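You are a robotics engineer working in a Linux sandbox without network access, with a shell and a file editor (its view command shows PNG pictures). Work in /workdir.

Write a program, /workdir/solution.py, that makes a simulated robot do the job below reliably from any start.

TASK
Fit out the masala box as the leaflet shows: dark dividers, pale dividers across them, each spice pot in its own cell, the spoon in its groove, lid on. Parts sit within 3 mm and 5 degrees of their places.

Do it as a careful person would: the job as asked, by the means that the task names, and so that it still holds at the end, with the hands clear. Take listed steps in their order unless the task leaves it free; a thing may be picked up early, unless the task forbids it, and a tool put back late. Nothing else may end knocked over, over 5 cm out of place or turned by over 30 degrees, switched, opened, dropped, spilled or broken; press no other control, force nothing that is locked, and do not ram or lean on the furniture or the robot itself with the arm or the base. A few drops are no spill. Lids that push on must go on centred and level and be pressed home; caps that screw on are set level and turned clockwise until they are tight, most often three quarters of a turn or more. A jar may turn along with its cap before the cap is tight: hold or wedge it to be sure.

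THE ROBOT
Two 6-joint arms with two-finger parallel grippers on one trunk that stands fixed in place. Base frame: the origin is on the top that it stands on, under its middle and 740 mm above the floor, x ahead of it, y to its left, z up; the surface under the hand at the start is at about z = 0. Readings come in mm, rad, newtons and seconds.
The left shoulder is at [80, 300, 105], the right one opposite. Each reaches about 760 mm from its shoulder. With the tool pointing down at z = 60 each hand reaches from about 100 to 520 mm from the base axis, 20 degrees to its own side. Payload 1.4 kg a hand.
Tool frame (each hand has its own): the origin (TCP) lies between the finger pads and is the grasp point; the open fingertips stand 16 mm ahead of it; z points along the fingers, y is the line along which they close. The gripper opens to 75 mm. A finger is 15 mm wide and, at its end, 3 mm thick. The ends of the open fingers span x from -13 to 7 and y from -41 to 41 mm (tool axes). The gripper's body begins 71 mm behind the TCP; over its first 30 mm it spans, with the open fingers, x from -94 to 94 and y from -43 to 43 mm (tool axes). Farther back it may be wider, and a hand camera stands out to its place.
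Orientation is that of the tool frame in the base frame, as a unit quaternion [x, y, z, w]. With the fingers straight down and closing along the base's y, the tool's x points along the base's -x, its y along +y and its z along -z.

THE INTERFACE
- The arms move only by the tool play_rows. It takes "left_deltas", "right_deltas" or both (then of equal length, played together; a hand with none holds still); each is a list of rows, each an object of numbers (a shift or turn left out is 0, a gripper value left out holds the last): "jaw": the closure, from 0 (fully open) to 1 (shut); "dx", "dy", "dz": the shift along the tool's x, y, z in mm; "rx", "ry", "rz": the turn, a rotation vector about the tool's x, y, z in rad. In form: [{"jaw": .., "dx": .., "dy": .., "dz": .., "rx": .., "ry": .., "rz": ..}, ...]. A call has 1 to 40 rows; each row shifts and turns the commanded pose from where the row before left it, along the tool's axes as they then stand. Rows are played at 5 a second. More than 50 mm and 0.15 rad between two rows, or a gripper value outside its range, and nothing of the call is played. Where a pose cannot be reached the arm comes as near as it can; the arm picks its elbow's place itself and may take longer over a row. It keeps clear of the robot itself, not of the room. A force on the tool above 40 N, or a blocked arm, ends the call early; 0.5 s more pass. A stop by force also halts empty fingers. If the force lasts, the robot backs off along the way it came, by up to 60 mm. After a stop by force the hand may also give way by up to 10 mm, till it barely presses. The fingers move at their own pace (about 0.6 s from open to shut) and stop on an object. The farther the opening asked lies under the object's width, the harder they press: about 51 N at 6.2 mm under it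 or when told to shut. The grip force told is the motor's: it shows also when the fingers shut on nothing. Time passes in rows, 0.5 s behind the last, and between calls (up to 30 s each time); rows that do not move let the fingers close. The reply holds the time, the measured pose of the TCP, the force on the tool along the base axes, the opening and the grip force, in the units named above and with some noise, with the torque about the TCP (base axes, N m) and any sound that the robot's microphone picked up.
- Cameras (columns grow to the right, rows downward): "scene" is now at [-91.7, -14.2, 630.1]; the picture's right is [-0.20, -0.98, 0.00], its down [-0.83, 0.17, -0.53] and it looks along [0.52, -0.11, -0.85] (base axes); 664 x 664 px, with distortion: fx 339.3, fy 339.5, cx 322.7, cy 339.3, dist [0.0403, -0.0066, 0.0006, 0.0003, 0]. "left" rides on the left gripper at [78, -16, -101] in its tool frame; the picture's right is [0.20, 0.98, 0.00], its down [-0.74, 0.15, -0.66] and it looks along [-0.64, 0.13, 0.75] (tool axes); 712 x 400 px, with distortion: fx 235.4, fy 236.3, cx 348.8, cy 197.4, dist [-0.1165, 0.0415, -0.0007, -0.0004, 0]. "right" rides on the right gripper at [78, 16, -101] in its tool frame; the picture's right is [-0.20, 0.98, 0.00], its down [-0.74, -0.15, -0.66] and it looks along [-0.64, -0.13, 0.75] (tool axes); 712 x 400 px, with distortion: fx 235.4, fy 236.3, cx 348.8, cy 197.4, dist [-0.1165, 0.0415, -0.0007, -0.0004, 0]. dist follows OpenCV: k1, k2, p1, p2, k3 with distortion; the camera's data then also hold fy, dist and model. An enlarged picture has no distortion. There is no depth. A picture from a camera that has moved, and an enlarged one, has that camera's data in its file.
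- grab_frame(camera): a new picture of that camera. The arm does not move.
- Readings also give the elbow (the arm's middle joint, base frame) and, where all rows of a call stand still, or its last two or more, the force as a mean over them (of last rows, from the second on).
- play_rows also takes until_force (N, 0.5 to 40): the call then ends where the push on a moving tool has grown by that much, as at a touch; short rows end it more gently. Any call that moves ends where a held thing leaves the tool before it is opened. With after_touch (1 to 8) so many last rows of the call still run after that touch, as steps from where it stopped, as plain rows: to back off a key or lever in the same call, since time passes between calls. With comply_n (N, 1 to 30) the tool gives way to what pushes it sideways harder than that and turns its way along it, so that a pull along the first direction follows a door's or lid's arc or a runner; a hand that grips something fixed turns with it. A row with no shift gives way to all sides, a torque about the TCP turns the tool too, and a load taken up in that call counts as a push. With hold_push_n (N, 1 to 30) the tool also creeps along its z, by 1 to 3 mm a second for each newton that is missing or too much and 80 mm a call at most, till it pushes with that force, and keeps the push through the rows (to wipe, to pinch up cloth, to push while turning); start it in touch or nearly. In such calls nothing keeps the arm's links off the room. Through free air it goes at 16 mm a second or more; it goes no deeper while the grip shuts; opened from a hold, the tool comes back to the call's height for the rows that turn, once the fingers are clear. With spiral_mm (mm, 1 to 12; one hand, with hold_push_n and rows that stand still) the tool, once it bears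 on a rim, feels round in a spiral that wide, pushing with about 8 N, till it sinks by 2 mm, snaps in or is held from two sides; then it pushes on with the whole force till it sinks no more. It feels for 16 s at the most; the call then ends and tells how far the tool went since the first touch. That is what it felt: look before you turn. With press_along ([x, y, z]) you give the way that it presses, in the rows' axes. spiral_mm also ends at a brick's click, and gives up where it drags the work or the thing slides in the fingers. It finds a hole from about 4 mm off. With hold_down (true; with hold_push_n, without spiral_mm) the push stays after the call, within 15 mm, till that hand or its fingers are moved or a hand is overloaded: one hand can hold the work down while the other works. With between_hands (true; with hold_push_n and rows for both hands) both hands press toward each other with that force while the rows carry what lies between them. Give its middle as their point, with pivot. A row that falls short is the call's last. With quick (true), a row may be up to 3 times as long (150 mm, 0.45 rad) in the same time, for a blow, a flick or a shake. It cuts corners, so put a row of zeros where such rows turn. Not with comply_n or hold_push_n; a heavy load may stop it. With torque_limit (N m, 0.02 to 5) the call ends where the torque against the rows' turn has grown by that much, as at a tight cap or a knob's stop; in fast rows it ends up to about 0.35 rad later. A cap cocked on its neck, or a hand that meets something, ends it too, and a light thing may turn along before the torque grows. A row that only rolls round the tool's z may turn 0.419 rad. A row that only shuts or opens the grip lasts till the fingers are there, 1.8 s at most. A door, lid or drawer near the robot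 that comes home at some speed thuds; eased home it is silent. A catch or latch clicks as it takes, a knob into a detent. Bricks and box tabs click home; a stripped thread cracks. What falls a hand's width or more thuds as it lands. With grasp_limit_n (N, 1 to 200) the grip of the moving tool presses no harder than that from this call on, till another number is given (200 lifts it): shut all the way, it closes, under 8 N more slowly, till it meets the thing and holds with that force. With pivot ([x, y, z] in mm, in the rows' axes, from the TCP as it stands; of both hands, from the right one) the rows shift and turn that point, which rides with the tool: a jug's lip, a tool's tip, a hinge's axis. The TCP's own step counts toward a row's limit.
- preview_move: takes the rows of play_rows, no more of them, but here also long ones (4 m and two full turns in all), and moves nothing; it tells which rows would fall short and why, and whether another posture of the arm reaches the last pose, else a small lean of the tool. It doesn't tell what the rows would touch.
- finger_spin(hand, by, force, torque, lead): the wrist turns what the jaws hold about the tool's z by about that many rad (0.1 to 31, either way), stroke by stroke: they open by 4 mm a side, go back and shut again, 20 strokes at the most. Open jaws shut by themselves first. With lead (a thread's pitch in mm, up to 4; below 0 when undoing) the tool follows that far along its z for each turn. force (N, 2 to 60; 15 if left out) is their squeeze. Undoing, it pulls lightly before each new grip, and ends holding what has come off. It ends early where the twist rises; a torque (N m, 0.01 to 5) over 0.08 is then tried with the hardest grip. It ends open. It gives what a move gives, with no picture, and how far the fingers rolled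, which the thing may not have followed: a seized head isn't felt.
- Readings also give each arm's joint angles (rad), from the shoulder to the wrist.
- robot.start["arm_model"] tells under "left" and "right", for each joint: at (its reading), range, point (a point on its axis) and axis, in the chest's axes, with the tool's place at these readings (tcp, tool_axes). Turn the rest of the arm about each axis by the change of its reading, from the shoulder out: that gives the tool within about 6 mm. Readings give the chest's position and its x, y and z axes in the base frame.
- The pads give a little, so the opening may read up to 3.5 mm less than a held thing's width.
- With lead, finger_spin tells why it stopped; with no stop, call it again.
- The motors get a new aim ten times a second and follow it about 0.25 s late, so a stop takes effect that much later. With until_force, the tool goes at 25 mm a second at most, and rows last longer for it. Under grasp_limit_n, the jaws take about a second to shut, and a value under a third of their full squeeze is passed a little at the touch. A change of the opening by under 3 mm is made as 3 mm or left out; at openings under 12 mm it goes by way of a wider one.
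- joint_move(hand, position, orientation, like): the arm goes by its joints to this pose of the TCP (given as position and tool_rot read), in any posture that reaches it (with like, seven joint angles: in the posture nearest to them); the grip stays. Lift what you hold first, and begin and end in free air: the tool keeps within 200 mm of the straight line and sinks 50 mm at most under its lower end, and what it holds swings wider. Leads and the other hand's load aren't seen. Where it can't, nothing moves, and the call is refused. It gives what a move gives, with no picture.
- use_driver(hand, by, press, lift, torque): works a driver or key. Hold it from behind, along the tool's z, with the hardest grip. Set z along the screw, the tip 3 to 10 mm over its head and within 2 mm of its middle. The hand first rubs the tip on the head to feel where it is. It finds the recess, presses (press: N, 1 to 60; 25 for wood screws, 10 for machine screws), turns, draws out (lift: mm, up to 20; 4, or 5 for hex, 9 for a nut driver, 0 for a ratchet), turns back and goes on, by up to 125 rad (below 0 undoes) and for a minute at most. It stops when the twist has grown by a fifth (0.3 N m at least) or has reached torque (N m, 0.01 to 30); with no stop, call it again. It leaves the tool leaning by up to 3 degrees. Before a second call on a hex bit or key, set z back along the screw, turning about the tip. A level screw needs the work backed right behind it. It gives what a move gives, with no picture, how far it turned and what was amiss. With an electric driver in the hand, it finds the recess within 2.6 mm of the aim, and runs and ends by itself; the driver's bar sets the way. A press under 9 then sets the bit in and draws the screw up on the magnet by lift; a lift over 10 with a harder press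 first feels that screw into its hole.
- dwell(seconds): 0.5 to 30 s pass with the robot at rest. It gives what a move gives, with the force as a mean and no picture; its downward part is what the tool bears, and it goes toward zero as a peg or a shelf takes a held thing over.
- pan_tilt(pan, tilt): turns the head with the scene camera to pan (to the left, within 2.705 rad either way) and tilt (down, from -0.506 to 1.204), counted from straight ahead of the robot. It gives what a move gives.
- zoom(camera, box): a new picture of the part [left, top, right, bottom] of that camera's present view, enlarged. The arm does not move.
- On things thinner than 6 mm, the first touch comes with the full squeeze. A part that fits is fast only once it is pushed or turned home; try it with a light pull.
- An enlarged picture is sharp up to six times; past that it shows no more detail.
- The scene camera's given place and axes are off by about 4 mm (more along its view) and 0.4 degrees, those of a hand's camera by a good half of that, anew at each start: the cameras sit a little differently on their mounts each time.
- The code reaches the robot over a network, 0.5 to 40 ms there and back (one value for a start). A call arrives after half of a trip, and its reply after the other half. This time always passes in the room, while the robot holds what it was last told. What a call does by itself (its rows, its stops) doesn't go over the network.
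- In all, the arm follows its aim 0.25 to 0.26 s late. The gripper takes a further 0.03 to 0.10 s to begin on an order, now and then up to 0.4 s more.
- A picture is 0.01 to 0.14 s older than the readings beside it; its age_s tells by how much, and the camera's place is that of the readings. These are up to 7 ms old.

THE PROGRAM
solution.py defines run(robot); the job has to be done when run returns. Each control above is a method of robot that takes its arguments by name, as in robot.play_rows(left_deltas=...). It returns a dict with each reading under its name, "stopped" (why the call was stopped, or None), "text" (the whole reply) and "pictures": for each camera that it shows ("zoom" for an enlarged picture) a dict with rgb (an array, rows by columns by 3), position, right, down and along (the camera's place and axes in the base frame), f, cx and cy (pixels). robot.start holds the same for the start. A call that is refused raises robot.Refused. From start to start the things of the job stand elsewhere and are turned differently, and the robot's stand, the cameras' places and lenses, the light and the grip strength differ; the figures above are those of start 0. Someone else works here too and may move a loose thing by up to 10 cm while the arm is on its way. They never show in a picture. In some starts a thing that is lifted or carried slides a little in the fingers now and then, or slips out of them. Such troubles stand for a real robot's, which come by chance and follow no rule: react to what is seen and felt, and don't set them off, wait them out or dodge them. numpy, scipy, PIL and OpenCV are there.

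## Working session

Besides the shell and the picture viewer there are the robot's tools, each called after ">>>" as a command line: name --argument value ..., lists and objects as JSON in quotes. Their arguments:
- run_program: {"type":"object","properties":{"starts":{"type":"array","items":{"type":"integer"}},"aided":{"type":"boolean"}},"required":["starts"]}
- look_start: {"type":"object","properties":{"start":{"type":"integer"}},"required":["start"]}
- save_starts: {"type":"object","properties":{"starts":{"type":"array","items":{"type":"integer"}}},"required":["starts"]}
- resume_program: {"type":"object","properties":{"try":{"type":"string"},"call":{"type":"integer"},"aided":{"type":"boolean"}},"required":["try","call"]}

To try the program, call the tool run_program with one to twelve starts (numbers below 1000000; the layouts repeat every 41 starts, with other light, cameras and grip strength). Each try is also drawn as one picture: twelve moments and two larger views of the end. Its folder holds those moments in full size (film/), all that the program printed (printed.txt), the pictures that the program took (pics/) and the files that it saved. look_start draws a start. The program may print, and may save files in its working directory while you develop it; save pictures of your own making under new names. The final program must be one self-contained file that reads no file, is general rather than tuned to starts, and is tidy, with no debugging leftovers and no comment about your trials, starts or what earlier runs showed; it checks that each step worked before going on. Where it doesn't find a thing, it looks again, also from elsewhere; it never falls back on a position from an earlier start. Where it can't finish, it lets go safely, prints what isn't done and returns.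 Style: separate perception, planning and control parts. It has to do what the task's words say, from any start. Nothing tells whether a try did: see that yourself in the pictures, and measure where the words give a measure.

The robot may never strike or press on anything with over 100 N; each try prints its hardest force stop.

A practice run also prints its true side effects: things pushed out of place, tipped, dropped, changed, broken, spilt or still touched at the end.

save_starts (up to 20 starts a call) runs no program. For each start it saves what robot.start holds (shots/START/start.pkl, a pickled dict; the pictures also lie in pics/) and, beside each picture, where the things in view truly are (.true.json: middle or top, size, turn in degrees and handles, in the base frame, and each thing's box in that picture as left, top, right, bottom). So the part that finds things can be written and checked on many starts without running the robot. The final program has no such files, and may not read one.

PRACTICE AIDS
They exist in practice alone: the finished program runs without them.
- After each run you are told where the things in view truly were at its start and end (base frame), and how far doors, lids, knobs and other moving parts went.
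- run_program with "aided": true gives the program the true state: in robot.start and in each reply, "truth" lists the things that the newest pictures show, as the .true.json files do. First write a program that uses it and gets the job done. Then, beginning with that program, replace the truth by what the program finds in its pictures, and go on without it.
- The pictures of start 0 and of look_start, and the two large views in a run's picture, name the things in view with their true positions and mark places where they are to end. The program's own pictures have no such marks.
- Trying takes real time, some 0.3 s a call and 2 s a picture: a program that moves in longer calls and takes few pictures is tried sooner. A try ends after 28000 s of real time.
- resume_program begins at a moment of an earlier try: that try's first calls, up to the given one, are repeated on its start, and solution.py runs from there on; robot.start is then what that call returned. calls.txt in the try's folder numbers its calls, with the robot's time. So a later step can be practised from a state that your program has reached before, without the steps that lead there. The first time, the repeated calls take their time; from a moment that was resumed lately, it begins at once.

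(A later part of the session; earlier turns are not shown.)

```bash
cd /workdir/dev; grep -v -E "zoom|  fit|colour" ../runs/036_start412/log.txt | cut -c1-330 | sed -n 1,150p | grep -v -E "grab_frame|  line|  centre|  sink" | head -120
```

```text
#201 t=249.5 dwell 
>> placed yellow pot 
>> placed red pot 
>> placed green pot 
== checkpoint call 201 yellow pot
>> bring yellow pot 
>> take_stock 
>> park 
>> choose yellow pot 
#216 t=255.5 joint_move 
#217 t=0.0 preview_move ok
#218 t=0.0 preview_move ok
>> take yellow pot [left tilt -10 cost 10.5]
>> approach yellow pot [left tilt -10 cost 10.5] yellow pot 
#219 t=0.0 preview_move ok
#220 t=260.7 play_rows l n=23 jaw=[0.0]  p=[163.6 305.  135.3] F=[-0.9 -0.6 -0.5] op=74.5 g=0.0 STOPPED stopped in row 23 (left hand): the arm was blocked (arm near the robot's body); the commanded pose is now the measured one TXT stops so far: 1 | stopped in row 23 (left hand): the arm was blocked (arm near the robot's body); t
!! TROUBLE stopped in row 23 (left hand): the arm was blocked (arm near the robot's body); the commanded pose is now the measured one
>> back_off 
>> take_stock 
>> park 
#221 t=261.4 joint_move  TXT stops so far: 1
#222 t=0.0 preview_move ok
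#223 t=266.2 play_rows l n=21 jaw=[]  p=[313.5 298.1 508. ] F=[0.2 4.8 4.3] op=74.5 g=0.0 TXT stops so far: 1
>> choose yellow pot 
#238 t=0.0 preview_move ok
#239 t=0.0 preview_move ok
>> take yellow pot [left tilt -20 cost 20.1]
>> approach yellow pot [left tilt -20 cost 20.1] yellow pot 
#240 t=0.0 preview_move ok
#241 t=279.5 play_rows l n=26 jaw=[0.0]  p=[155.9 302.5  96.6] F=[-0.6  0.2  2.8] op=74.5 g=0.0 TXT stops so far: 1
#243 t=280.7 play_rows l n=3 jaw=[]  p=[156.1 302.7  71.4] F=[-1.9 -0.8  1.5] op=74.5 g=0.1 TXT stops so far: 1
#245 t=282.1 play_rows l n=4 jaw=[]  p=[155.3 302.2  48.4] F=[ 0.8 -0.3  0.4] op=74.5 g=0.0 TXT stops so far: 1
>> grasp yellow pot [left tilt -20 cost 20.1]
#246 t=283.7 play_rows l n=1 jaw=[1.0]  p=[155.5 301.9  48.3] F=[ 0.2 -0.3  0.5] op=48.7 g=59.9 TXT stops so far: 1
#247 t=285.7 play_rows l n=7 jaw=[]  p=[156.7 302.4 109. ] F=[-0.5 -0.6 -2. ] op=48.7 g=59.9 TXT stops so far: 1
>> set_down yellow pot [left tilt -20 cost 20.1]
#248 t=0.0 preview_move ok
#249 t=289.4 play_rows l n=16 jaw=[]  p=[453.2 205.7 124. ] F=[-3.9  1.3 -1.9] op=48.7 g=60.2 TXT stops so far: 1
   HELD yellow pot moved [-4.2 -0.2 -3.5] tilt 1 z 103.0
>> insert yellow pot [left tilt -20 cost 20.1]
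#252 t=290.7 play_rows l n=2 jaw=[]  p=[452.8 203.4 102.5] F=[ 2.5  1.  -1.4] op=48.7 g=60.3 TXT stops so far: 1
#255 t=292.0 play_rows l n=2 jaw=[]  p=[452.5 201.1 105.3] F=[ 3.4  0.7 -0.6] op=48.7 g=59.9 TXT stops so far: 1
#258 t=293.6 play_rows l n=4 jaw=[]  p=[452.8 200.9  89.7] F=[ 0.1 -0.1  0.2] op=48.7 g=60.1 TXT stops so far: 1
#261 t=294.9 play_rows l n=2 jaw=[]  p=[453.3 202.1  82.6] F=[-1.8 -0.8  0. ] op=48.7 g=60.4 TXT stops so far: 1
#264 t=296.8 play_rows l n=5 jaw=[]  p=[454.5 202.4  73.3] F=[ 0.3 -0.2  0.2] op=48.7 g=60.1 TXT stops so far: 1
#267 t=300.2 play_rows l n=11 jaw=[]  p=[453.  202.6  48.1] F=[-0.3  0.6  0.3] op=48.7 g=60.3 TXT stops so far: 1
#270 t=301.5 play_rows l n=2 jaw=[]  p=[453.4 202.2  48. ] F=[-5.3 -1.  -0.1] op=48.7 g=60.3 TXT stops so far: 1
#273 t=303.0 play_rows l n=1 jaw=[0.23]  p=[454.1 202.8  48.5] F=[-0.7 -0.9  0.8] op=57.7 g=0.1 TXT stops so far: 1
#274 t=304.7 play_rows l n=6 jaw=[]  p=[454.4 203.3  91.5] F=[-0.3  0.  -1. ] op=57.7 g=0.1 TXT stops so far: 1
>> inspect left yellow pot
   SLID [ 1.1  1.3 -1.5  1.6 -1.2  0. ]
!! TROUBLE the yellow pot does not show in its place
>> back_off 
#277 t=306.1 play_rows l n=2 jaw=[]  p=[454.9 203.1  99.7] F=[-0.8 -0.5 -1.4] op=57.7 g=0.0 TXT stops so far: 1
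>> take_stock 
>> park 
#278 t=0.0 preview_move ok
#279 t=312.9 play_rows l n=31 jaw=[]  p=[317.2 298.6 506. ] F=[-0.3  1.7  0.2] op=57.7 g=0.0 TXT stops so far: 1
== checkpoint call 303 red pot
>> bring red pot 
>> choose red pot 
#304 t=0.0 preview_move ok
#305 t=0.0 preview_move ok
>> take red pot [left tilt 16 cost 2.5]
>> approach red pot [left tilt 16 cost 2.5] red pot 
#306 t=0.0 preview_move ok
#307 t=324.7 play_rows l n=23 jaw=[0.0]  p=[151.3 486.8  93.9] F=[0.6 2.6 2.6] op=74.8 g=0.0 TXT stops so far: 1
#309 t=326.0 play_rows l n=3 jaw=[]  p=[150.3 486.9  70.3] F=[-0.4  2.7  1.7] op=74.8 g=0.0 TXT stops so far: 1
#311 t=327.5 play_rows l n=4 jaw=[]  p=[150.2 486.6  47. ] F=[ 0.4 -0.3  1.4] op=74.8 g=0.1 TXT stops so far: 1
>> grasp red pot [left tilt 16 cost 2.5]
#312 t=329.0 play_rows l n=1 jaw=[1.0]  p=[149.2 486.2  46.4] F=[-0.5 -1.6  0.4] op=48.1 g=59.9 TXT stops so far: 1
#313 t=330.9 play_rows l n=7 jaw=[]  p=[149.6 486.7 106.3] F=[ 0.6  1.  -1.9] op=48.1 g=59.6 TXT stops so far: 1
>> set_down red pot [left tilt 16 cost 2.5]
#314 t=0.0 preview_move ok
#315 t=335.9 play_rows l n=22 jaw=[]  p=[454.  148.  127.2] F=[-4.7  2.3 -2.9] op=48.1 g=60.1 TXT stops so far: 1
   HELD red pot moved [ 1.2  0.5 -3.4] tilt 0 z 104.0
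>> insert red pot [left tilt 16 cost 2.5]
#318 t=337.2 play_rows l n=2 jaw=[]  p=[456.2 145.5 109.3] F=[0.5 0.1 0.9] op=48.1 g=59.6 TXT stops so far: 1
#321 t=339.2 play_rows l n=5 jaw=[]  p=[457.4 146.4  82.2] F=[ 6.4 -3.   0.7] op=48.1 g=60.3 TXT stops so far: 1
#324 t=341.0 play_rows l n=5 jaw=[]  p=[457.4 145.6  73.3] F=[ 1.7 -0.1  1.1] op=48.1 g=60.5 TXT stops so far: 1
#327 t=343.9 play_rows l n=10 jaw=[]  p=[457.2 144.9  50.3] F=[0.3 0.  2.5] op=48.1 g=59.4 TXT stops so far: 1
#330 t=345.3 play_rows l n=2 jaw=[]  p=[457.1 145.2  50.4] F=[ 3.1 -1.7  1.7] op=48.1 g=60.0 TXT stops so far: 1
#333 t=346.6 play_rows l n=2 jaw=[]  p=[456.9 145.2  50.4] F=[ 2.5 -0.7  0.9] op=48.1 g=59.5 TXT stops so far: 1
#336 t=348.2 play_rows l n=2 jaw=[]  p=[456.8 145.3  50.4] F=[ 2.7 -0.4 -0.3] op=48.1 g=59.2 TXT stops so far: 1
#339 t=349.3 play_rows l n=1 jaw=[0.23]  p=[454.4 146.2  48.7] F=[ 9.1 -3.8  1.7] op=58.3 g=0.1 TXT stops so far: 1
   HELD red pot moved [-2.6  1.4 -1. ] tilt 0 z 27.0
#340 t=351.0 play_rows l n=6 jaw=[]  p=[454.  146.3  94. ] F=[ 0.3  0.3 -1.3] op=58.3 g=0.2 TXT stops so far: 1
>> inspect left red pot
   inspect red pot [ 0.2  0.3 -0.4 -0.1 -0.1 -0. ]
== checkpoint call 342 green pot
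>> bring green pot 
>> choose green pot 
#343 t=0.0 preview_move ok
#344 t=0.0 preview_move ok
>> take green pot [left tilt 16 cost 1.9]
>> approach green pot [left tilt 16 cost 1.9] green pot 
#345 t=0.0 preview_move ok
#346 t=356.2 play_rows l n=19 jaw=[0.0]  p=[ 185.7 -141.7   95.1] F=[  4.9 -12.5   4.3] op=75.1 g=0.0 TXT stops so far: 1
#348 t=357.4 play_rows l n=2 jaw=[]  p=[ 185.  -144.3   70.7] F=[ 0.8 -2.1  0. ] op=75.1 g=0.1 TXT stops so far: 1
#350 t=358.7 play_rows l n=3 jaw=[]  p=[ 185.5 -144.3   52. ] F=[ 0.7 -3.4  1. ] op=75.1 g=0.0 TXT stops so far: 1
>> grasp green pot [left tilt 16 cost 1.9]
#351 t=360.1 play_rows l n=1 jaw=[1.0]  p=[ 185.5 -144.    52.1] F=[ 1.  -1.7 -1. ] op=48.7 g=59.9 TXT stops so far: 1
#352 t=362.0 play_rows l n=7 jaw=[]  p=[ 186.3 -142.7  118.4] F=[-1.6  4.1 -2.1] op=48.7 g=59.8 TXT stops so far: 1
>> set_down green pot [left tilt 16 cost 1.9]
#353 t=0.0 preview_move ok
#354 t=366.2 play_rows l n=18 jaw=[]  p=[462.2  88.8 123.9] F=[ 3.1 -3.   0.1] op=48.7 g=59.7 TXT stops so far: 1
   HELD green pot moved [-1.  -0.9 -4.6] tilt 1 z 98.0
>> insert green pot [left tilt 16 cost 1.9]
#357 t=367.4 play_rows l n=2 jaw=[]  p=[462.9  88.1 111. ] F=[12.4 -6.1  3.4] op=48.7 g=60.2 TXT stops so far: 1
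```

```bash
cd /workdir/dev; cp -r s s_037; python3 final.py install; wc -l /workdir/solution.py; python3 -m py_compile /workdir/solution.py && echo ok; cp /workdir/solution.py final_037.py; grep -n "open(\|import \|truth\|pickle\|imwrite" /workdir/solution.py | head -30
```

```text
never used: ['run', '_']
undefined: set()
unused in outline {'eye'}
unused in hides {'eye', 'skin'}
2345 lines
2344 /workdir/solution.py
ok
11:import itertools
12:from contextlib import suppress
13:from dataclasses import dataclass
15:import cv2
16:import numpy as np
17:from scipy.linalg import block_diag
18:from scipy.spatial.transform import Rotation
```

```bash
cd /workdir/dev; cat ends.py; cat e034.txt; ls /workdir
```

```text
# usage: ends.py FILE ; lines: start: box x y yaw | 4 dividers (dark pale dark pale) x y yaw | 9 pots x y | spoon x y yaw or - | lid x y yaw
import sys,numpy as np
from chk import check
from pchk import post
P="yellow red green black white brown orange pink beige".split()
for l in open(sys.argv[1]):
    if ':' not in l: continue
    n,r=l.split(':');b,d,p,s,lid=[[float(v) for v in x.split() if v!='-'] for x in r.split('|')]
    T={'wooden masala box':[[b[0],b[1],17,b[2]]],'glazed masala box lid':[[lid[0],lid[1],52,lid[2]]]}
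    for i,k in enumerate(('dark','pale','dark','pale')): T.setdefault(k+' divider',[]).append([d[3*i],d[3*i+1],19,d[3*i+2]])
    for i,k in enumerate(P): T[k+' pot']=[[p[2*i],p[2*i+1],27,0]]
    if s: T['little wooden spice spoon']=[[s[0],s[1],24,s[2]]]
    o,pr=post(T);w=sorted(o,key=lambda k:-np.linalg.norm(o[k][0]))
    print(n,'RAW',check(T),f'| best estimate worst {w[0]} {np.linalg.norm(o[w[0]][0]):.1f} P(>3)={pr:.2f}')
410: 370 -158 -91 | 357 -159 -91 386 -187 -1 415 -159 89 387 -129 -1 | 443 -101 445 -159 444 -217 388 -101 384 -158 386 -217 329 -100 328 -157 327 -216 | 281 -156 -91 | 370 -158 89
412: 385 135 -84 | 429 139 -84 404 107 6 372 134 -84 398 166 6 | 454 200 459 143 464 85 395 193 400 136 407 79 338 189 343 131 350 73 | 295 129 -85 | 385 136 -84
415: 377 -260 -85 | 421 -256 95 395 -287 5 363 -261 96 390 -229 5 | 444 -195 450 -252 456 -310 387 -201 392 -257 398 -317 330 -206 335 -263 341 -322 | 287 -267 -85 | 376 -259 95
418: 428 -52 -93 | 473 -55 -93 442 -82 -3 415 -52 -93 445 -25 -3 | 504 2 501 -56 498 -114 446 4 443 -54 441 -111 389 8 386 -50 382 -108 | 338 -48 -94 | 428 -52 87
421: 377 -263 -92 | 421 -265 88 391 -293 -2 363 -263 88 393 -235 -3 | 453 -209 450 -266 448 -322 395 -205 392 -264 390 -322 337 -204 334 -261 332 -320 | - | 377 -262 88
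423: 394 -168 -91 | 381 -167 89 410 -197 -2 439 -169 88 410 -139 -2 | 469 -112 468 -170 466 -227 412 -110 410 -169 408 -226 354 -109 352 -165 350 -225 | 304 -165 -92 | 394 -167 89
425: 392 216 -177 | 395 171 3 364 198 -87 391 228 3 423 201 -87 | 454 145 396 142 338 138 451 202 392 200 335 197 448 261 390 257 332 254 | 388 306 -176 | 393 216 -177
428: 393 156 -88 | 438 158 -88 410 128 2 380 157 -88 408 186 1 | 466 216 466 159 468 101 407 216 409 156 411 99 349 214 352 156 351 97 | 303 154 -88 | 394 157 91
431: 413 -111 -95 | 400 -110 -95 431 -84 -5 458 -115 85 427 -141 -5 | 492 -59 486 -117 482 -175 433 -55 429 -113 425 -170 377 -50 371 -107 367 -166 | - | 414 -110 85
434: 345 -37 -83 | 389 -31 -83 363 -63 7 332 -39 -83 357 -7 7 | 411 31 418 -27 426 -85 354 22 360 -36 368 -93 296 15 302 -42 311 -99 | 256 -48 -83 | 345 -37 97
440: 418 -47 -100 | 462 -55 -100 428 -78 -10 405 -45 -100 439 -21 -10 | 502 -3 491 -59 480 -117 444 7 434 -50 423 -108 387 17 377 -40 367 -97 | - | 419 -47 -100
446: 428 53 -91 | 472 52 -91 443 23 -1 414 53 -91 444 81 -1 | 502 109 503 51 500 -6 444 109 444 51 442 -6 387 109 386 53 384 -4 | 337 56 -91 | 428 53 89
__pycache__
dev
pics
runs
shots
solution.py
start0
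```

>>> run_program --starts '[40,495,498,501,504,508,511,517,520,523,526,529]'

```text
start 40: the program ran to its end; ended at 618 s after 674 calls; force stops 0; side effects: none; picture: runs/037_start40/film.png
truly, at the start (base frame, mm): wooden masala box middle [399.0, -155.0, 17.0], turned 93.0 degrees; dark divider middle [456.0, 73.0, 19.0], turned -8.0 degrees; pale divider middle [448.0, 17.0, 19.0], turned -8.0 degrees; dark divider middle [452.0, 45.0, 19.0], turned -8.0 degrees; pale divider middle [444.0, -11.0, 19.0], turned -8.0 degrees; yellow turmeric pot middle [173.0, -296.0, 21.0], turned 48.0 degrees; red chilli pot middle [375.0, 382.0, 21.0], turned 90.0 degrees; green cardamom pot middle [349.0, -579.0, 21.0], turned -20.0 degrees; black mustard pot middle [291.0, 13.0, 21.0], turned -6.0 degrees; white salt pot middle [152.0, -69.0, 21.0], turned -8.0 degrees; brown cumin pot middle [268.0, -349.0, 21.0], turned 73.0 degrees; orange mace pot middle [320.0, 132.0, 21.0], turned 10.0 degrees; pink rose petal pot middle [598.0, 122.0, 21.0], turned -145.0 degrees; beige sesame pot middle [491.0, 242.0, 21.0], turned 156.0 degrees; little wooden spice spoon middle [176.0, -188.0, 16.0], turned -109.0 degrees; glazed masala box lid middle [430.0, -399.0, 28.0], turned 0.0 degrees
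truly, at the end (base frame, mm): wooden masala box middle [399.0, -155.0, 17.0], turned 93.0 degrees; dark divider middle [354.0, -157.0, 19.0], turned -87.0 degrees; pale divider middle [382.0, -127.0, 19.0], turned 3.0 degrees; dark divider middle [412.0, -154.0, 19.0], turned 93.0 degrees; pale divider middle [385.0, -185.0, 19.0], turned 3.0 degrees; yellow turmeric pot middle [328.0, -217.0, 27.0], turned 112.0 degrees; red chilli pot middle [325.0, -161.0, 27.0], turned 20.0 degrees; green cardamom pot middle [322.0, -101.0, 27.0], turned 180.0 degrees; black mustard pot middle [387.0, -214.0, 27.0], turned -17.0 degrees; white salt pot middle [384.0, -155.0, 27.0], turned -19.0 degrees; brown cumin pot middle [381.0, -98.0, 27.0], turned 168.0 degrees; orange mace pot middle [446.0, -211.0, 27.0], turned -46.0 degrees; pink rose petal pot middle [441.0, -153.0, 27.0], turned -171.0 degrees; beige sesame pot middle [439.0, -95.0, 27.0], turned 130.0 degrees; little wooden spice spoon middle [490.0, -149.0, 24.0], turned 93.0 degrees; glazed masala box lid middle [400.0, -156.0, 52.0], turned 93.0 degrees
A step with the spoon failed: the spoon does not show in its place.
The masala box is fitted out.

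start 495: the program ran to its end; ended at 627 s after 665 calls; force stops 0; side effects: none; picture: runs/037_start495/film.png
truly, at the start (base frame, mm): wooden masala box middle [413.0, -97.0, 17.0], turned -98.0 degrees; dark divider middle [425.0, 131.0, 19.0], turned -2.0 degrees; pale divider middle [423.0, 75.0, 19.0], turned -2.0 degrees; dark divider middle [424.0, 103.0, 19.0], turned -2.0 degrees; pale divider middle [422.0, 47.0, 19.0], turned -2.0 degrees; yellow turmeric pot middle [470.0, -281.0, 21.0], turned -48.0 degrees; red chilli pot middle [281.0, 312.0, 21.0], turned 152.0 degrees; green cardamom pot middle [168.0, -536.0, 21.0], turned 52.0 degrees; black mustard pot middle [139.0, 197.0, 21.0], turned 134.0 degrees; white salt pot middle [489.0, 309.0, 21.0], turned 30.0 degrees; brown cumin pot middle [214.0, -350.0, 21.0], turned 68.0 degrees; orange mace pot middle [200.0, 11.0, 21.0], turned -56.0 degrees; pink rose petal pot middle [257.0, 178.0, 21.0], turned -66.0 degrees; beige sesame pot middle [412.0, 220.0, 21.0], turned 169.0 degrees; little wooden spice spoon middle [182.0, -141.0, 16.0], turned -101.0 degrees; glazed masala box lid middle [413.0, -486.0, 28.0], turned -105.0 degrees
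truly, at the end (base frame, mm): wooden masala box middle [413.0, -98.0, 17.0], turned -98.0 degrees; dark divider middle [400.0, -96.0, 19.0], turned -98.0 degrees; pale divider middle [433.0, -71.0, 19.0], turned -8.0 degrees; dark divider middle [457.0, -104.0, 19.0], turned 82.0 degrees; pale divider middle [424.0, -129.0, 19.0], turned -8.0 degrees; yellow turmeric pot middle [493.0, -50.0, 27.0], turned -26.0 degrees; red chilli pot middle [484.0, -107.0, 27.0], turned 41.0 degrees; green cardamom pot middle [476.0, -165.0, 27.0], turned 164.0 degrees; black mustard pot middle [437.0, -44.0, 27.0], turned -10.0 degrees; white salt pot middle [428.0, -99.0, 27.0], turned -23.0 degrees; brown cumin pot middle [421.0, -157.0, 27.0], turned 165.0 degrees; orange mace pot middle [379.0, -35.0, 27.0], turned -109.0 degrees; pink rose petal pot middle [372.0, -92.0, 27.0], turned -89.0 degrees; beige sesame pot middle [364.0, -149.0, 27.0], turned 131.0 degrees; little wooden spice spoon middle [323.0, -85.0, 24.0], turned -99.0 degrees; glazed masala box lid middle [414.0, -97.0, 52.0], turned -98.0 degrees
The masala box is fitted out.

start 498: the program ran to its end; ended at 575 s after 625 calls; force stops 0; side effects: none; picture: runs/037_start498/film.png
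truly, at the start (base frame, mm): wooden masala box middle [409.0, 160.0, 17.0], turned -89.0 degrees; dark divider middle [403.0, 397.0, 19.0], turned 18.0 degrees; pale divider middle [420.0, 343.0, 19.0], turned 18.0 degrees; dark divider middle [411.0, 370.0, 19.0], turned 18.0 degrees; pale divider middle [428.0, 317.0, 19.0], turned 18.0 degrees; yellow turmeric pot middle [134.0, -95.0, 21.0], turned 165.0 degrees; red chilli pot middle [161.0, 231.0, 21.0], turned -172.0 degrees; green cardamom pot middle [141.0, 73.0, 21.0], turned 179.0 degrees; black mustard pot middle [494.0, 631.0, 21.0], turned 99.0 degrees; white salt pot middle [172.0, 570.0, 21.0], turned 166.0 degrees; brown cumin pot middle [258.0, -5.0, 21.0], turned -158.0 degrees; orange mace pot middle [87.0, 458.0, 21.0], turned -16.0 degrees; pink rose petal pot middle [273.0, 392.0, 21.0], turned -106.0 degrees; little wooden spice spoon middle [235.0, 211.0, 16.0], turned -73.0 degrees; glazed masala box lid middle [420.0, -100.0, 28.0], turned 0.0 degrees; divider rest middle [415.0, 357.0, 8.0], turned -72.0 degrees
truly, at the end (base frame, mm): wooden masala box middle [416.0, 161.0, 17.0], turned -90.0 degrees; dark divider middle [461.0, 161.0, 19.0], turned -90.0 degrees; pale divider middle [433.0, 190.0, 19.0], turned 0.0 degrees; dark divider middle [403.0, 161.0, 19.0], turned -90.0 degrees; pale divider middle [433.0, 132.0, 19.0], turned 0.0 degrees; yellow turmeric pot middle [490.0, 219.0, 27.0], turned -135.0 degrees; red chilli pot middle [492.0, 160.0, 27.0], turned -97.0 degrees; green cardamom pot middle [490.0, 104.0, 27.0], turned 179.0 degrees; black mustard pot middle [433.0, 218.0, 27.0], turned 39.0 degrees; white salt pot middle [431.0, 161.0, 27.0], turned -44.0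 degrees; brown cumin pot middle [432.0, 103.0, 27.0], turned -143.0 degrees; orange mace pot middle [374.0, 218.0, 27.0], turned -151.0 degrees; pink rose petal pot middle [376.0, 161.0, 27.0], turned 89.0 degrees; beige sesame pot middle [375.0, 103.0, 27.0], turned 15.0 degrees; little wooden spice spoon middle [326.0, 161.0, 24.0], turned -90.0 degrees; glazed masala box lid middle [417.0, 161.0, 52.0], turned 90.0 degrees
The masala box is fitted out.

start 501: the program ran to its end; ended at 599 s after 660 calls; force stops 0; side effects: none; picture: runs/037_start501/film.png
truly, at the start (base frame, mm): wooden masala box middle [388.0, 72.0, 17.0], turned -93.0 degrees; dark divider middle [421.0, 286.0, 19.0], turned -2.0 degrees; pale divider middle [419.0, 230.0, 19.0], turned -2.0 degrees; dark divider middle [420.0, 258.0, 19.0], turned -2.0 degrees; pale divider middle [418.0, 202.0, 19.0], turned -2.0 degrees; yellow turmeric pot middle [149.0, -242.0, 21.0], turned -67.0 degrees; red chilli pot middle [343.0, 517.0, 21.0], turned 73.0 degrees; green cardamom pot middle [142.0, -91.0, 21.0], turned -74.0 degrees; black mustard pot middle [197.0, 385.0, 21.0], turned -164.0 degrees; white salt pot middle [229.0, 281.0, 21.0], turned -16.0 degrees; brown cumin pot middle [97.0, 62.0, 21.0], turned 149.0 degrees; orange mace pot middle [394.0, 416.0, 21.0], turned -174.0 degrees; pink rose petal pot middle [403.0, 339.0, 21.0], turned 177.0 degrees; beige sesame pot middle [483.0, 380.0, 21.0], turned -24.0 degrees; little wooden spice spoon middle [190.0, 123.0, 16.0], turned -97.0 degrees; glazed masala box lid middle [385.0, -254.0, 28.0], turned 12.0 degrees
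truly, at the end (base frame, mm): wooden masala box middle [387.0, 72.0, 17.0], turned -93.0 degrees; dark divider middle [432.0, 70.0, 19.0], turned -93.0 degrees; pale divider middle [402.0, 43.0, 19.0], turned -3.0 degrees; dark divider middle [374.0, 73.0, 19.0], turned -93.0 degrees; pale divider middle [405.0, 100.0, 19.0], turned -3.0 degrees; yellow turmeric pot middle [463.0, 127.0, 27.0], turned 37.0 degrees; red chilli pot middle [461.0, 69.0, 27.0], turned -35.0 degrees; green cardamom pot middle [459.0, 11.0, 27.0], turned -61.0 degrees; black mustard pot middle [407.0, 130.0, 27.0], turned 103.0 degrees; white salt pot middle [403.0, 71.0, 27.0], turned 161.0 degrees; brown cumin pot middle [400.0, 13.0, 27.0], turned 115.0 degrees; orange mace pot middle [349.0, 132.0, 27.0], turned 153.0 degrees; pink rose petal pot middle [345.0, 75.0, 27.0], turned 24.0 degrees; beige sesame pot middle [344.0, 17.0, 27.0], turned -87.0 degrees; little wooden spice spoon middle [298.0, 77.0, 24.0], turned -93.0 degrees; glazed masala box lid middle [387.0, 73.0, 52.0], turned 87.0 degrees
A step with the pink pot failed: the pink pot is not where it was.
The masala box is fitted out.

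start 504: the program ran to its end; ended at 648 s after 709 calls; force stops 0; side effects: none; picture: runs/037_start504/film.png
truly, at the start (base frame, mm): wooden masala box middle [383.0, 56.0, 17.0], turned -131.0 degrees; dark divider middle [556.0, 226.0, 19.0], turned -53.0 degrees; pale divider middle [511.0, 192.0, 19.0], turned -53.0 degrees; dark divider middle [533.0, 209.0, 19.0], turned -53.0 degrees; pale divider middle [488.0, 175.0, 19.0], turned -53.0 degrees; yellow turmeric pot middle [121.0, 179.0, 21.0], turned -74.0 degrees; red chilli pot middle [764.0, 219.0, 21.0], turned -45.0 degrees; green cardamom pot middle [87.0, 71.0, 21.0], turned 146.0 degrees; black mustard pot middle [225.0, 262.0, 21.0], turned -110.0 degrees; white salt pot middle [726.0, 430.0, 21.0], turned 90.0 degrees; brown cumin pot middle [36.0, 145.0, 21.0], turned 71.0 degrees; orange mace pot middle [352.0, 356.0, 21.0], turned -88.0 degrees; pink rose petal pot middle [489.0, 382.0, 21.0], turned -137.0 degrees; beige sesame pot middle [560.0, 316.0, 21.0], turned 170.0 degrees; little wooden spice spoon middle [249.0, 143.0, 16.0], turned -137.0 degrees; glazed masala box lid middle [190.0, -127.0, 28.0], turned -50.0 degrees
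truly, at the end (base frame, mm): wooden masala box middle [384.0, 55.0, 17.0], turned -131.0 degrees; dark divider middle [418.0, 25.0, 19.0], turned 49.0 degrees; pale divider middle [377.0, 22.0, 19.0], turned -41.0 degrees; dark divider middle [374.0, 63.0, 19.0], turned 49.0 degrees; pale divider middle [415.0, 66.0, 19.0], turned -41.0 degrees; yellow turmeric pot middle [477.0, 49.0, 27.0], turned -159.0 degrees; red chilli pot middle [440.0, 6.0, 27.0], turned -12.0 degrees; green cardamom pot middle [401.0, -38.0, 27.0], turned 106.0 degrees; black mustard pot middle [433.0, 88.0, 27.0], turned -167.0 degrees; white salt pot middle [396.0, 44.0, 27.0], turned 6.0 degrees; brown cumin pot middle [357.0, 1.0, 27.0], turned -30.0 degrees; orange mace pot middle [390.0, 126.0, 27.0], turned -128.0 degrees; pink rose petal pot middle [352.0, 82.0, 27.0], turned -147.0 degrees; beige sesame pot middle [314.0, 38.0, 27.0], turned 173.0 degrees; little wooden spice spoon middle [317.0, 115.0, 24.0], turned -131.0 degrees; glazed masala box lid middle [384.0, 55.0, 52.0], turned 49.0 degrees
A step with the white pot failed: the white pot does not show in its place.
The masala box is fitted out.

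start 508: the program ran to its end; ended at 603 s after 617 calls; force stops 0; side effects: none; picture: runs/037_start508/film.png
truly, at the start (base frame, mm): wooden masala box middle [397.0, -89.0, 17.0], turned -87.0 degrees; dark divider middle [409.0, 133.0, 19.0], turned -5.0 degrees; pale divider middle [405.0, 77.0, 19.0], turned -5.0 degrees; dark divider middle [407.0, 105.0, 19.0], turned -5.0 degrees; pale divider middle [402.0, 50.0, 19.0], turned -5.0 degrees; yellow turmeric pot middle [183.0, -285.0, 21.0], turned -136.0 degrees; red chilli pot middle [97.0, 154.0, 21.0], turned 108.0 degrees; green cardamom pot middle [197.0, -481.0, 21.0], turned -127.0 degrees; black mustard pot middle [184.0, 201.0, 21.0], turned 56.0 degrees; white salt pot middle [456.0, 318.0, 21.0], turned -138.0 degrees; brown cumin pot middle [134.0, -190.0, 21.0], turned -175.0 degrees; orange mace pot middle [224.0, 40.0, 21.0], turned 6.0 degrees; pink rose petal pot middle [124.0, -69.0, 21.0], turned -130.0 degrees; beige sesame pot middle [417.0, 216.0, 21.0], turned -151.0 degrees; little wooden spice spoon middle [203.0, -101.0, 16.0], turned -97.0 degrees; glazed masala box lid middle [413.0, -342.0, 28.0], turned 170.0 degrees
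truly, at the end (base frame, mm): wooden masala box middle [398.0, -85.0, 17.0], turned -87.0 degrees; dark divider middle [442.0, -83.0, 19.0], turned -87.0 degrees; pale divider middle [412.0, -56.0, 19.0], turned 3.0 degrees; dark divider middle [385.0, -86.0, 19.0], turned -87.0 degrees; pale divider middle [415.0, -113.0, 19.0], turned 3.0 degrees; yellow turmeric pot middle [468.0, -23.0, 27.0], turned 47.0 degrees; red chilli pot middle [472.0, -82.0, 27.0], turned 65.0 degrees; green cardamom pot middle [473.0, -139.0, 27.0], turned 10.0 degrees; black mustard pot middle [410.0, -27.0, 27.0], turned -106.0 degrees; white salt pot middle [413.0, -84.0, 27.0], turned -178.0 degrees; brown cumin pot middle [417.0, -142.0, 27.0], turned -7.0 degrees; orange mace pot middle [353.0, -30.0, 27.0], turned 69.0 degrees; pink rose petal pot middle [356.0, -87.0, 27.0], turned -157.0 degrees; beige sesame pot middle [358.0, -146.0, 27.0], turned -179.0 degrees; glazed masala box lid middle [398.0, -85.0, 52.0], turned -88.0 degrees
A step with the brown pot failed: the brown pot is not where it was.
The masala box is fitted out.

start 511: the program ran to its end; ended at 625 s after 677 calls; force stops 0; side effects: none; picture: runs/037_start511/film.png
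truly, at the start (base frame, mm): wooden masala box middle [390.0, -242.0, 17.0], turned -87.0 degrees; dark divider middle [407.0, -22.0, 19.0], turned 8.0 degrees; pale divider middle [415.0, -78.0, 19.0], turned 8.0 degrees; dark divider middle [411.0, -50.0, 19.0], turned 8.0 degrees; pale divider middle [419.0, -105.0, 19.0], turned 8.0 degrees; yellow turmeric pot middle [113.0, -424.0, 21.0], turned -27.0 degrees; red chilli pot middle [240.0, -63.0, 21.0], turned 30.0 degrees; green cardamom pot middle [151.0, -574.0, 21.0], turned -105.0 degrees; black mustard pot middle [374.0, 235.0, 21.0], turned -135.0 degrees; white salt pot middle [312.0, 126.0, 21.0], turned 139.0 degrees; brown cumin pot middle [201.0, -455.0, 21.0], turned 166.0 degrees; orange mace pot middle [144.0, -159.0, 21.0], turned 145.0 degrees; pink rose petal pot middle [228.0, 33.0, 21.0], turned -43.0 degrees; beige sesame pot middle [568.0, 95.0, 21.0], turned 40.0 degrees; little wooden spice spoon middle [216.0, -175.0, 16.0], turned -80.0 degrees; glazed masala box lid middle [351.0, -517.0, 28.0], turned 2.0 degrees
truly, at the end (base frame, mm): wooden masala box middle [390.0, -240.0, 17.0], turned -87.0 degrees; dark divider middle [435.0, -238.0, 19.0], turned 92.0 degrees; pale divider middle [408.0, -268.0, 19.0], turned 3.0 degrees; dark divider middle [377.0, -241.0, 19.0], turned -87.0 degrees; pale divider middle [405.0, -210.0, 19.0], turned 3.0 degrees; yellow turmeric pot middle [462.0, -178.0, 27.0], turned 6.0 degrees; red chilli pot middle [465.0, -236.0, 27.0], turned -116.0 degrees; green cardamom pot middle [466.0, -294.0, 27.0], turned -148.0 degrees; black mustard pot middle [403.0, -181.0, 27.0], turned -147.0 degrees; white salt pot middle [406.0, -239.0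, 27.0], turned 126.0 degrees; brown cumin pot middle [409.0, -296.0, 27.0], turned 124.0 degrees; orange mace pot middle [345.0, -184.0, 27.0], turned 148.0 degrees; pink rose petal pot middle [348.0, -242.0, 27.0], turned -54.0 degrees; beige sesame pot middle [351.0, -300.0, 27.0], turned -95.0 degrees; little wooden spice spoon middle [301.0, -244.0, 24.0], turned -87.0 degrees; glazed masala box lid middle [391.0, -240.0, 52.0], turned 93.0 degrees
A step with the beige pot failed: stopped in row 7 (right hand): the held thing left the tool; the commanded pose is now the measured one.
The masala box is fitted out.

start 517: the program ran to its end; ended at 598 s after 650 calls; force stops 0; side effects: none; picture: runs/037_start517/film.png
truly, at the start (base frame, mm): wooden masala box middle [384.0, 255.0, 17.0], turned -87.0 degrees; dark divider middle [435.0, 528.0, 19.0], turned 2.0 degrees; pale divider middle [437.0, 472.0, 19.0], turned 2.0 degrees; dark divider middle [436.0, 500.0, 19.0], turned 2.0 degrees; pale divider middle [438.0, 444.0, 19.0], turned 2.0 degrees; yellow turmeric pot middle [179.0, 118.0, 21.0], turned 59.0 degrees; red chilli pot middle [129.0, 648.0, 21.0], turned -168.0 degrees; green cardamom pot middle [246.0, 36.0, 21.0], turned 79.0 degrees; black mustard pot middle [423.0, 610.0, 21.0], turned 79.0 degrees; white salt pot middle [356.0, 684.0, 21.0], turned 8.0 degrees; brown cumin pot middle [134.0, -45.0, 21.0], turned -168.0 degrees; orange mace pot middle [69.0, 452.0, 21.0], turned 103.0 degrees; pink rose petal pot middle [496.0, 683.0, 21.0], turned -173.0 degrees; beige sesame pot middle [202.0, 371.0, 21.0], turned 82.0 degrees; little wooden spice spoon middle [199.0, 259.0, 16.0], turned -69.0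 degrees; glazed masala box lid middle [430.0, 13.0, 28.0], turned 0.0 degrees
truly, at the end (base frame, mm): wooden masala box middle [386.0, 255.0, 17.0], turned -87.0 degrees; dark divider middle [431.0, 257.0, 19.0], turned -87.0 degrees; pale divider middle [403.0, 227.0, 19.0], turned 3.0 degrees; dark divider middle [373.0, 255.0, 19.0], turned -87.0 degrees; pale divider middle [400.0, 285.0, 19.0], turned 3.0 degrees; yellow turmeric pot middle [456.0, 317.0, 27.0], turned 48.0 degrees; red chilli pot middle [459.0, 259.0, 27.0], turned 45.0 degrees; green cardamom pot middle [462.0, 202.0, 27.0], turned 38.0 degrees; black mustard pot middle [398.0, 313.0, 27.0], turned 37.0 degrees; white salt pot middle [402.0, 255.0, 27.0], turned -97.0 degrees; brown cumin pot middle [405.0, 198.0, 27.0], turned 136.0 degrees; orange mace pot middle [340.0, 311.0, 27.0], turned -13.0 degrees; pink rose petal pot middle [344.0, 253.0, 27.0], turned -170.0 degrees; beige sesame pot middle [347.0, 195.0, 27.0], turned -125.0 degrees; little wooden spice spoon middle [296.0, 250.0, 24.0], turned -87.0 degrees; glazed masala box lid middle [386.0, 255.0, 52.0], turned 93.0 degrees
The masala box is fitted out.

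start 520: the program ran to its end; ended at 567 s after 630 calls; force stops 0; side effects: none; picture: runs/037_start520/film.png
truly, at the start (base frame, mm): wooden masala box middle [391.0, -174.0, 17.0], turned -156.0 degrees; dark divider middle [374.0, 97.0, 19.0], turned -1.0 degrees; pale divider middle [373.0, 41.0, 19.0], turned -1.0 degrees; dark divider middle [373.0, 69.0, 19.0], turned -1.0 degrees; pale divider middle [372.0, 13.0, 19.0], turned -1.0 degrees; yellow turmeric pot middle [140.0, -453.0, 21.0], turned 129.0 degrees; red chilli pot middle [213.0, 139.0, 21.0], turned 97.0 degrees; green cardamom pot middle [168.0, -272.0, 21.0], turned -79.0 degrees; black mustard pot middle [131.0, 139.0, 21.0], turned -168.0 degrees; white salt pot middle [341.0, 165.0, 21.0], turned -105.0 degrees; brown cumin pot middle [149.0, -146.0, 21.0], turned 118.0 degrees; orange mace pot middle [118.0, -17.0, 21.0], turned 27.0 degrees; pink rose petal pot middle [429.0, 179.0, 21.0], turned -179.0 degrees; beige sesame pot middle [406.0, 291.0, 21.0], turned 64.0 degrees; little wooden spice spoon middle [217.0, -142.0, 16.0], turned -91.0 degrees; glazed masala box lid middle [452.0, -461.0, 28.0], turned -178.0 degrees
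truly, at the end (base frame, mm): wooden masala box middle [393.0, -174.0, 17.0], turned -156.0 degrees; dark divider middle [411.0, -214.0, 19.0], turned 24.0 degrees; pale divider middle [372.0, -200.0, 19.0], turned -66.0 degrees; dark divider middle [388.0, -161.0, 19.0], turned 24.0 degrees; pale divider middle [426.0, -176.0, 19.0], turned -66.0 degrees; yellow turmeric pot middle [475.0, -218.0, 27.0], turned 138.0 degrees; red chilli pot middle [423.0, -240.0, 27.0], turned 45.0 degrees; green cardamom pot middle [370.0, -264.0, 27.0], turned -10.0 degrees; black mustard pot middle [452.0, -164.0, 27.0], turned 51.0 degrees; white salt pot middle [398.0, -188.0, 27.0], turned 174.0 degrees; brown cumin pot middle [346.0, -211.0, 27.0], turned 81.0 degrees; orange mace pot middle [429.0, -111.0, 27.0], turned 36.0 degrees; pink rose petal pot middle [375.0, -135.0, 27.0], turned 173.0 degrees; beige sesame pot middle [323.0, -157.0, 27.0], turned 43.0 degrees; little wooden spice spoon middle [358.0, -91.0, 24.0], turned -156.0 degrees; glazed masala box lid middle [393.0, -173.0, 52.0], turned -156.0 degrees
The masala box is fitted out.

start 523: the program ran to its end; ended at 646 s after 721 calls; force stops 0; side effects: none; picture: runs/037_start523/film.png
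truly, at the start (base frame, mm): wooden masala box middle [386.0, -128.0, 17.0], turned -89.0 degrees; dark divider middle [437.0, 113.0, 19.0], turned 8.0 degrees; pale divider middle [445.0, 57.0, 19.0], turned 8.0 degrees; dark divider middle [441.0, 85.0, 19.0], turned 8.0 degrees; pale divider middle [449.0, 30.0, 19.0], turned 8.0 degrees; red chilli pot middle [287.0, 25.0, 21.0], turned 115.0 degrees; green cardamom pot middle [161.0, -513.0, 21.0], turned 124.0 degrees; black mustard pot middle [479.0, 256.0, 21.0], turned -16.0 degrees; white salt pot middle [197.0, 169.0, 21.0], turned 112.0 degrees; brown cumin pot middle [154.0, -203.0, 21.0], turned -164.0 degrees; orange mace pot middle [124.0, -114.0, 21.0], turned -91.0 degrees; pink rose petal pot middle [273.0, 129.0, 21.0], turned 93.0 degrees; beige sesame pot middle [335.0, 221.0, 21.0], turned 108.0 degrees; little wooden spice spoon middle [225.0, -133.0, 16.0], turned -94.0 degrees; glazed masala box lid middle [418.0, -424.0, 28.0], turned 19.0 degrees; divider rest middle [443.0, 71.0, 8.0], turned -82.0 degrees
truly, at the end (base frame, mm): wooden masala box middle [395.0, -126.0, 17.0], turned -88.0 degrees; dark divider middle [382.0, -126.0, 19.0], turned -88.0 degrees; pale divider middle [410.0, -96.0, 19.0], turned 2.0 degrees; dark divider middle [440.0, -124.0, 19.0], turned 92.0 degrees; pale divider middle [412.0, -154.0, 19.0], turned 2.0 degrees; yellow turmeric pot middle [467.0, -64.0, 27.0], turned 42.0 degrees; red chilli pot middle [468.0, -123.0, 27.0], turned 117.0 degrees; green cardamom pot middle [471.0, -181.0, 27.0], turned -84.0 degrees; black mustard pot middle [409.0, -68.0, 27.0], turned -46.0 degrees; white salt pot middle [411.0, -125.0, 27.0], turned 84.0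 degrees; brown cumin pot middle [412.0, -184.0, 27.0], turned -117.0 degrees; orange mace pot middle [351.0, -70.0, 27.0], turned 17.0 degrees; pink rose petal pot middle [353.0, -127.0, 27.0], turned 80.0 degrees; beige sesame pot middle [354.0, -185.0, 27.0], turned 95.0 degrees; glazed masala box lid middle [395.0, -127.0, 52.0], turned 92.0 degrees
A step with the black pot failed: the black pot is not where it was.
The masala box is fitted out.

start 526: the program ran to its end; ended at 661 s after 690 calls; force stops 0; side effects: none; picture: runs/037_start526/film.png
truly, at the start (base frame, mm): wooden masala box middle [411.0, -155.0, 17.0], turned -92.0 degrees; dark divider middle [334.0, 64.0, 19.0], turned -7.0 degrees; pale divider middle [327.0, 8.0, 19.0], turned -7.0 degrees; dark divider middle [330.0, 36.0, 19.0], turned -7.0 degrees; pale divider middle [323.0, -19.0, 19.0], turned -7.0 degrees; yellow turmeric pot middle [158.0, -496.0, 21.0], turned 102.0 degrees; red chilli pot middle [338.0, 359.0, 21.0], turned -102.0 degrees; black mustard pot middle [91.0, -139.0, 21.0], turned -18.0 degrees; white salt pot middle [654.0, 187.0, 21.0], turned 56.0 degrees; brown cumin pot middle [181.0, -306.0, 21.0], turned -135.0 degrees; orange mace pot middle [387.0, 274.0, 21.0], turned 95.0 degrees; pink rose petal pot middle [475.0, 193.0, 21.0], turned -99.0 degrees; beige sesame pot middle [95.0, 71.0, 21.0], turned -21.0 degrees; little wooden spice spoon middle [179.0, -103.0, 16.0], turned -73.0 degrees; glazed masala box lid middle [388.0, -466.0, 28.0], turned 1.0 degrees; divider rest middle [329.0, 22.0, 8.0], turned -97.0 degrees
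truly, at the end (base frame, mm): wooden masala box middle [413.0, -153.0, 17.0], turned -91.0 degrees; dark divider middle [458.0, -154.0, 19.0], turned 89.0 degrees; pale divider middle [428.0, -183.0, 19.0], turned -1.0 degrees; dark divider middle [399.0, -153.0, 19.0], turned 89.0 degrees; pale divider middle [429.0, -124.0, 19.0], turned -1.0 degrees; yellow turmeric pot middle [488.0, -97.0, 27.0], turned -154.0 degrees; red chilli pot middle [485.0, -154.0, 27.0], turned -178.0 degrees; green cardamom pot middle [484.0, -211.0, 27.0], turned 54.0 degrees; black mustard pot middle [430.0, -95.0, 27.0], turned -49.0 degrees; white salt pot middle [428.0, -154.0, 27.0], turned 60.0 degrees; brown cumin pot middle [427.0, -211.0, 27.0], turned -46.0 degrees; orange mace pot middle [372.0, -96.0, 27.0], turned 109.0 degrees; pink rose petal pot middle [370.0, -152.0, 27.0], turned -85.0 degrees; beige sesame pot middle [369.0, -210.0, 27.0], turned -53.0 degrees; glazed masala box lid middle [413.0, -154.0, 52.0], turned 89.0 degrees
A step with the white pot failed: stopped in row 7 (left hand): the held thing left the tool; the commanded pose is now the measured one.
A step with the white pot failed: the fingers do not get down to the white pot.
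The masala box is fitted out.

start 529: the program ran to its end; ended at 659 s after 751 calls; force stops 0; side effects: none; picture: runs/037_start529/film.png
truly, at the start (base frame, mm): wooden masala box middle [441.0, 44.0, 17.0], turned -1.0 degrees; dark divider middle [408.0, 297.0, 19.0], turned 24.0 degrees; pale divider middle [430.0, 246.0, 19.0], turned 24.0 degrees; dark divider middle [419.0, 271.0, 19.0], turned 24.0 degrees; pale divider middle [441.0, 220.0, 19.0], turned 24.0 degrees; yellow turmeric pot middle [145.0, -35.0, 21.0], turned -103.0 degrees; red chilli pot middle [229.0, 232.0, 21.0], turned -101.0 degrees; green cardamom pot middle [217.0, -114.0, 21.0], turned -6.0 degrees; black mustard pot middle [296.0, -35.0, 21.0], turned 5.0 degrees; white salt pot middle [392.0, 386.0, 21.0], turned -172.0 degrees; brown cumin pot middle [182.0, -218.0, 21.0], turned -160.0 degrees; orange mace pot middle [161.0, 420.0, 21.0], turned -101.0 degrees; pink rose petal pot middle [607.0, 359.0, 21.0], turned -155.0 degrees; beige sesame pot middle [461.0, 518.0, 21.0], turned 78.0 degrees; little wooden spice spoon middle [282.0, 125.0, 16.0], turned -80.0 degrees; glazed masala box lid middle [399.0, -236.0, 28.0], turned -2.0 degrees
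truly, at the end (base frame, mm): wooden masala box middle [441.0, 45.0, 17.0], turned -1.0 degrees; dark divider middle [441.0, 89.0, 19.0], turned -1.0 degrees; pale divider middle [412.0, 61.0, 19.0], turned -91.0 degrees; dark divider middle [440.0, 31.0, 19.0], turned -1.0 degrees; pale divider middle [470.0, 60.0, 19.0], turned -91.0 degrees; yellow turmeric pot middle [383.0, 119.0, 27.0], turned -177.0 degrees; red chilli pot middle [441.0, 118.0, 27.0], turned -147.0 degrees; green cardamom pot middle [500.0, 118.0, 27.0], turned 113.0 degrees; black mustard pot middle [383.0, 62.0, 27.0], turned 34.0 degrees; white salt pot middle [441.0, 61.0, 27.0], turned 121.0 degrees; brown cumin pot middle [499.0, 59.0, 27.0], turned -86.0 degrees; orange mace pot middle [383.0, 3.0, 27.0], turned -162.0 degrees; pink rose petal pot middle [440.0, 2.0, 27.0], turned 158.0 degrees; beige sesame pot middle [499.0, 2.0, 27.0], turned 2.0 degrees; little wooden spice spoon middle [439.0, -46.0, 24.0], turned -1.0 degrees; glazed masala box lid middle [441.0, 45.0, 52.0], turned -1.0 degrees
A step with the yellow pot failed: the yellow pot is not where it was.
A step with the white pot failed: stopped in row 7 (left hand): the held thing left the tool; the commanded pose is now the measured one.
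A step with the spoon failed: the spoon does not show in its place.
The masala box is fitted out.
```

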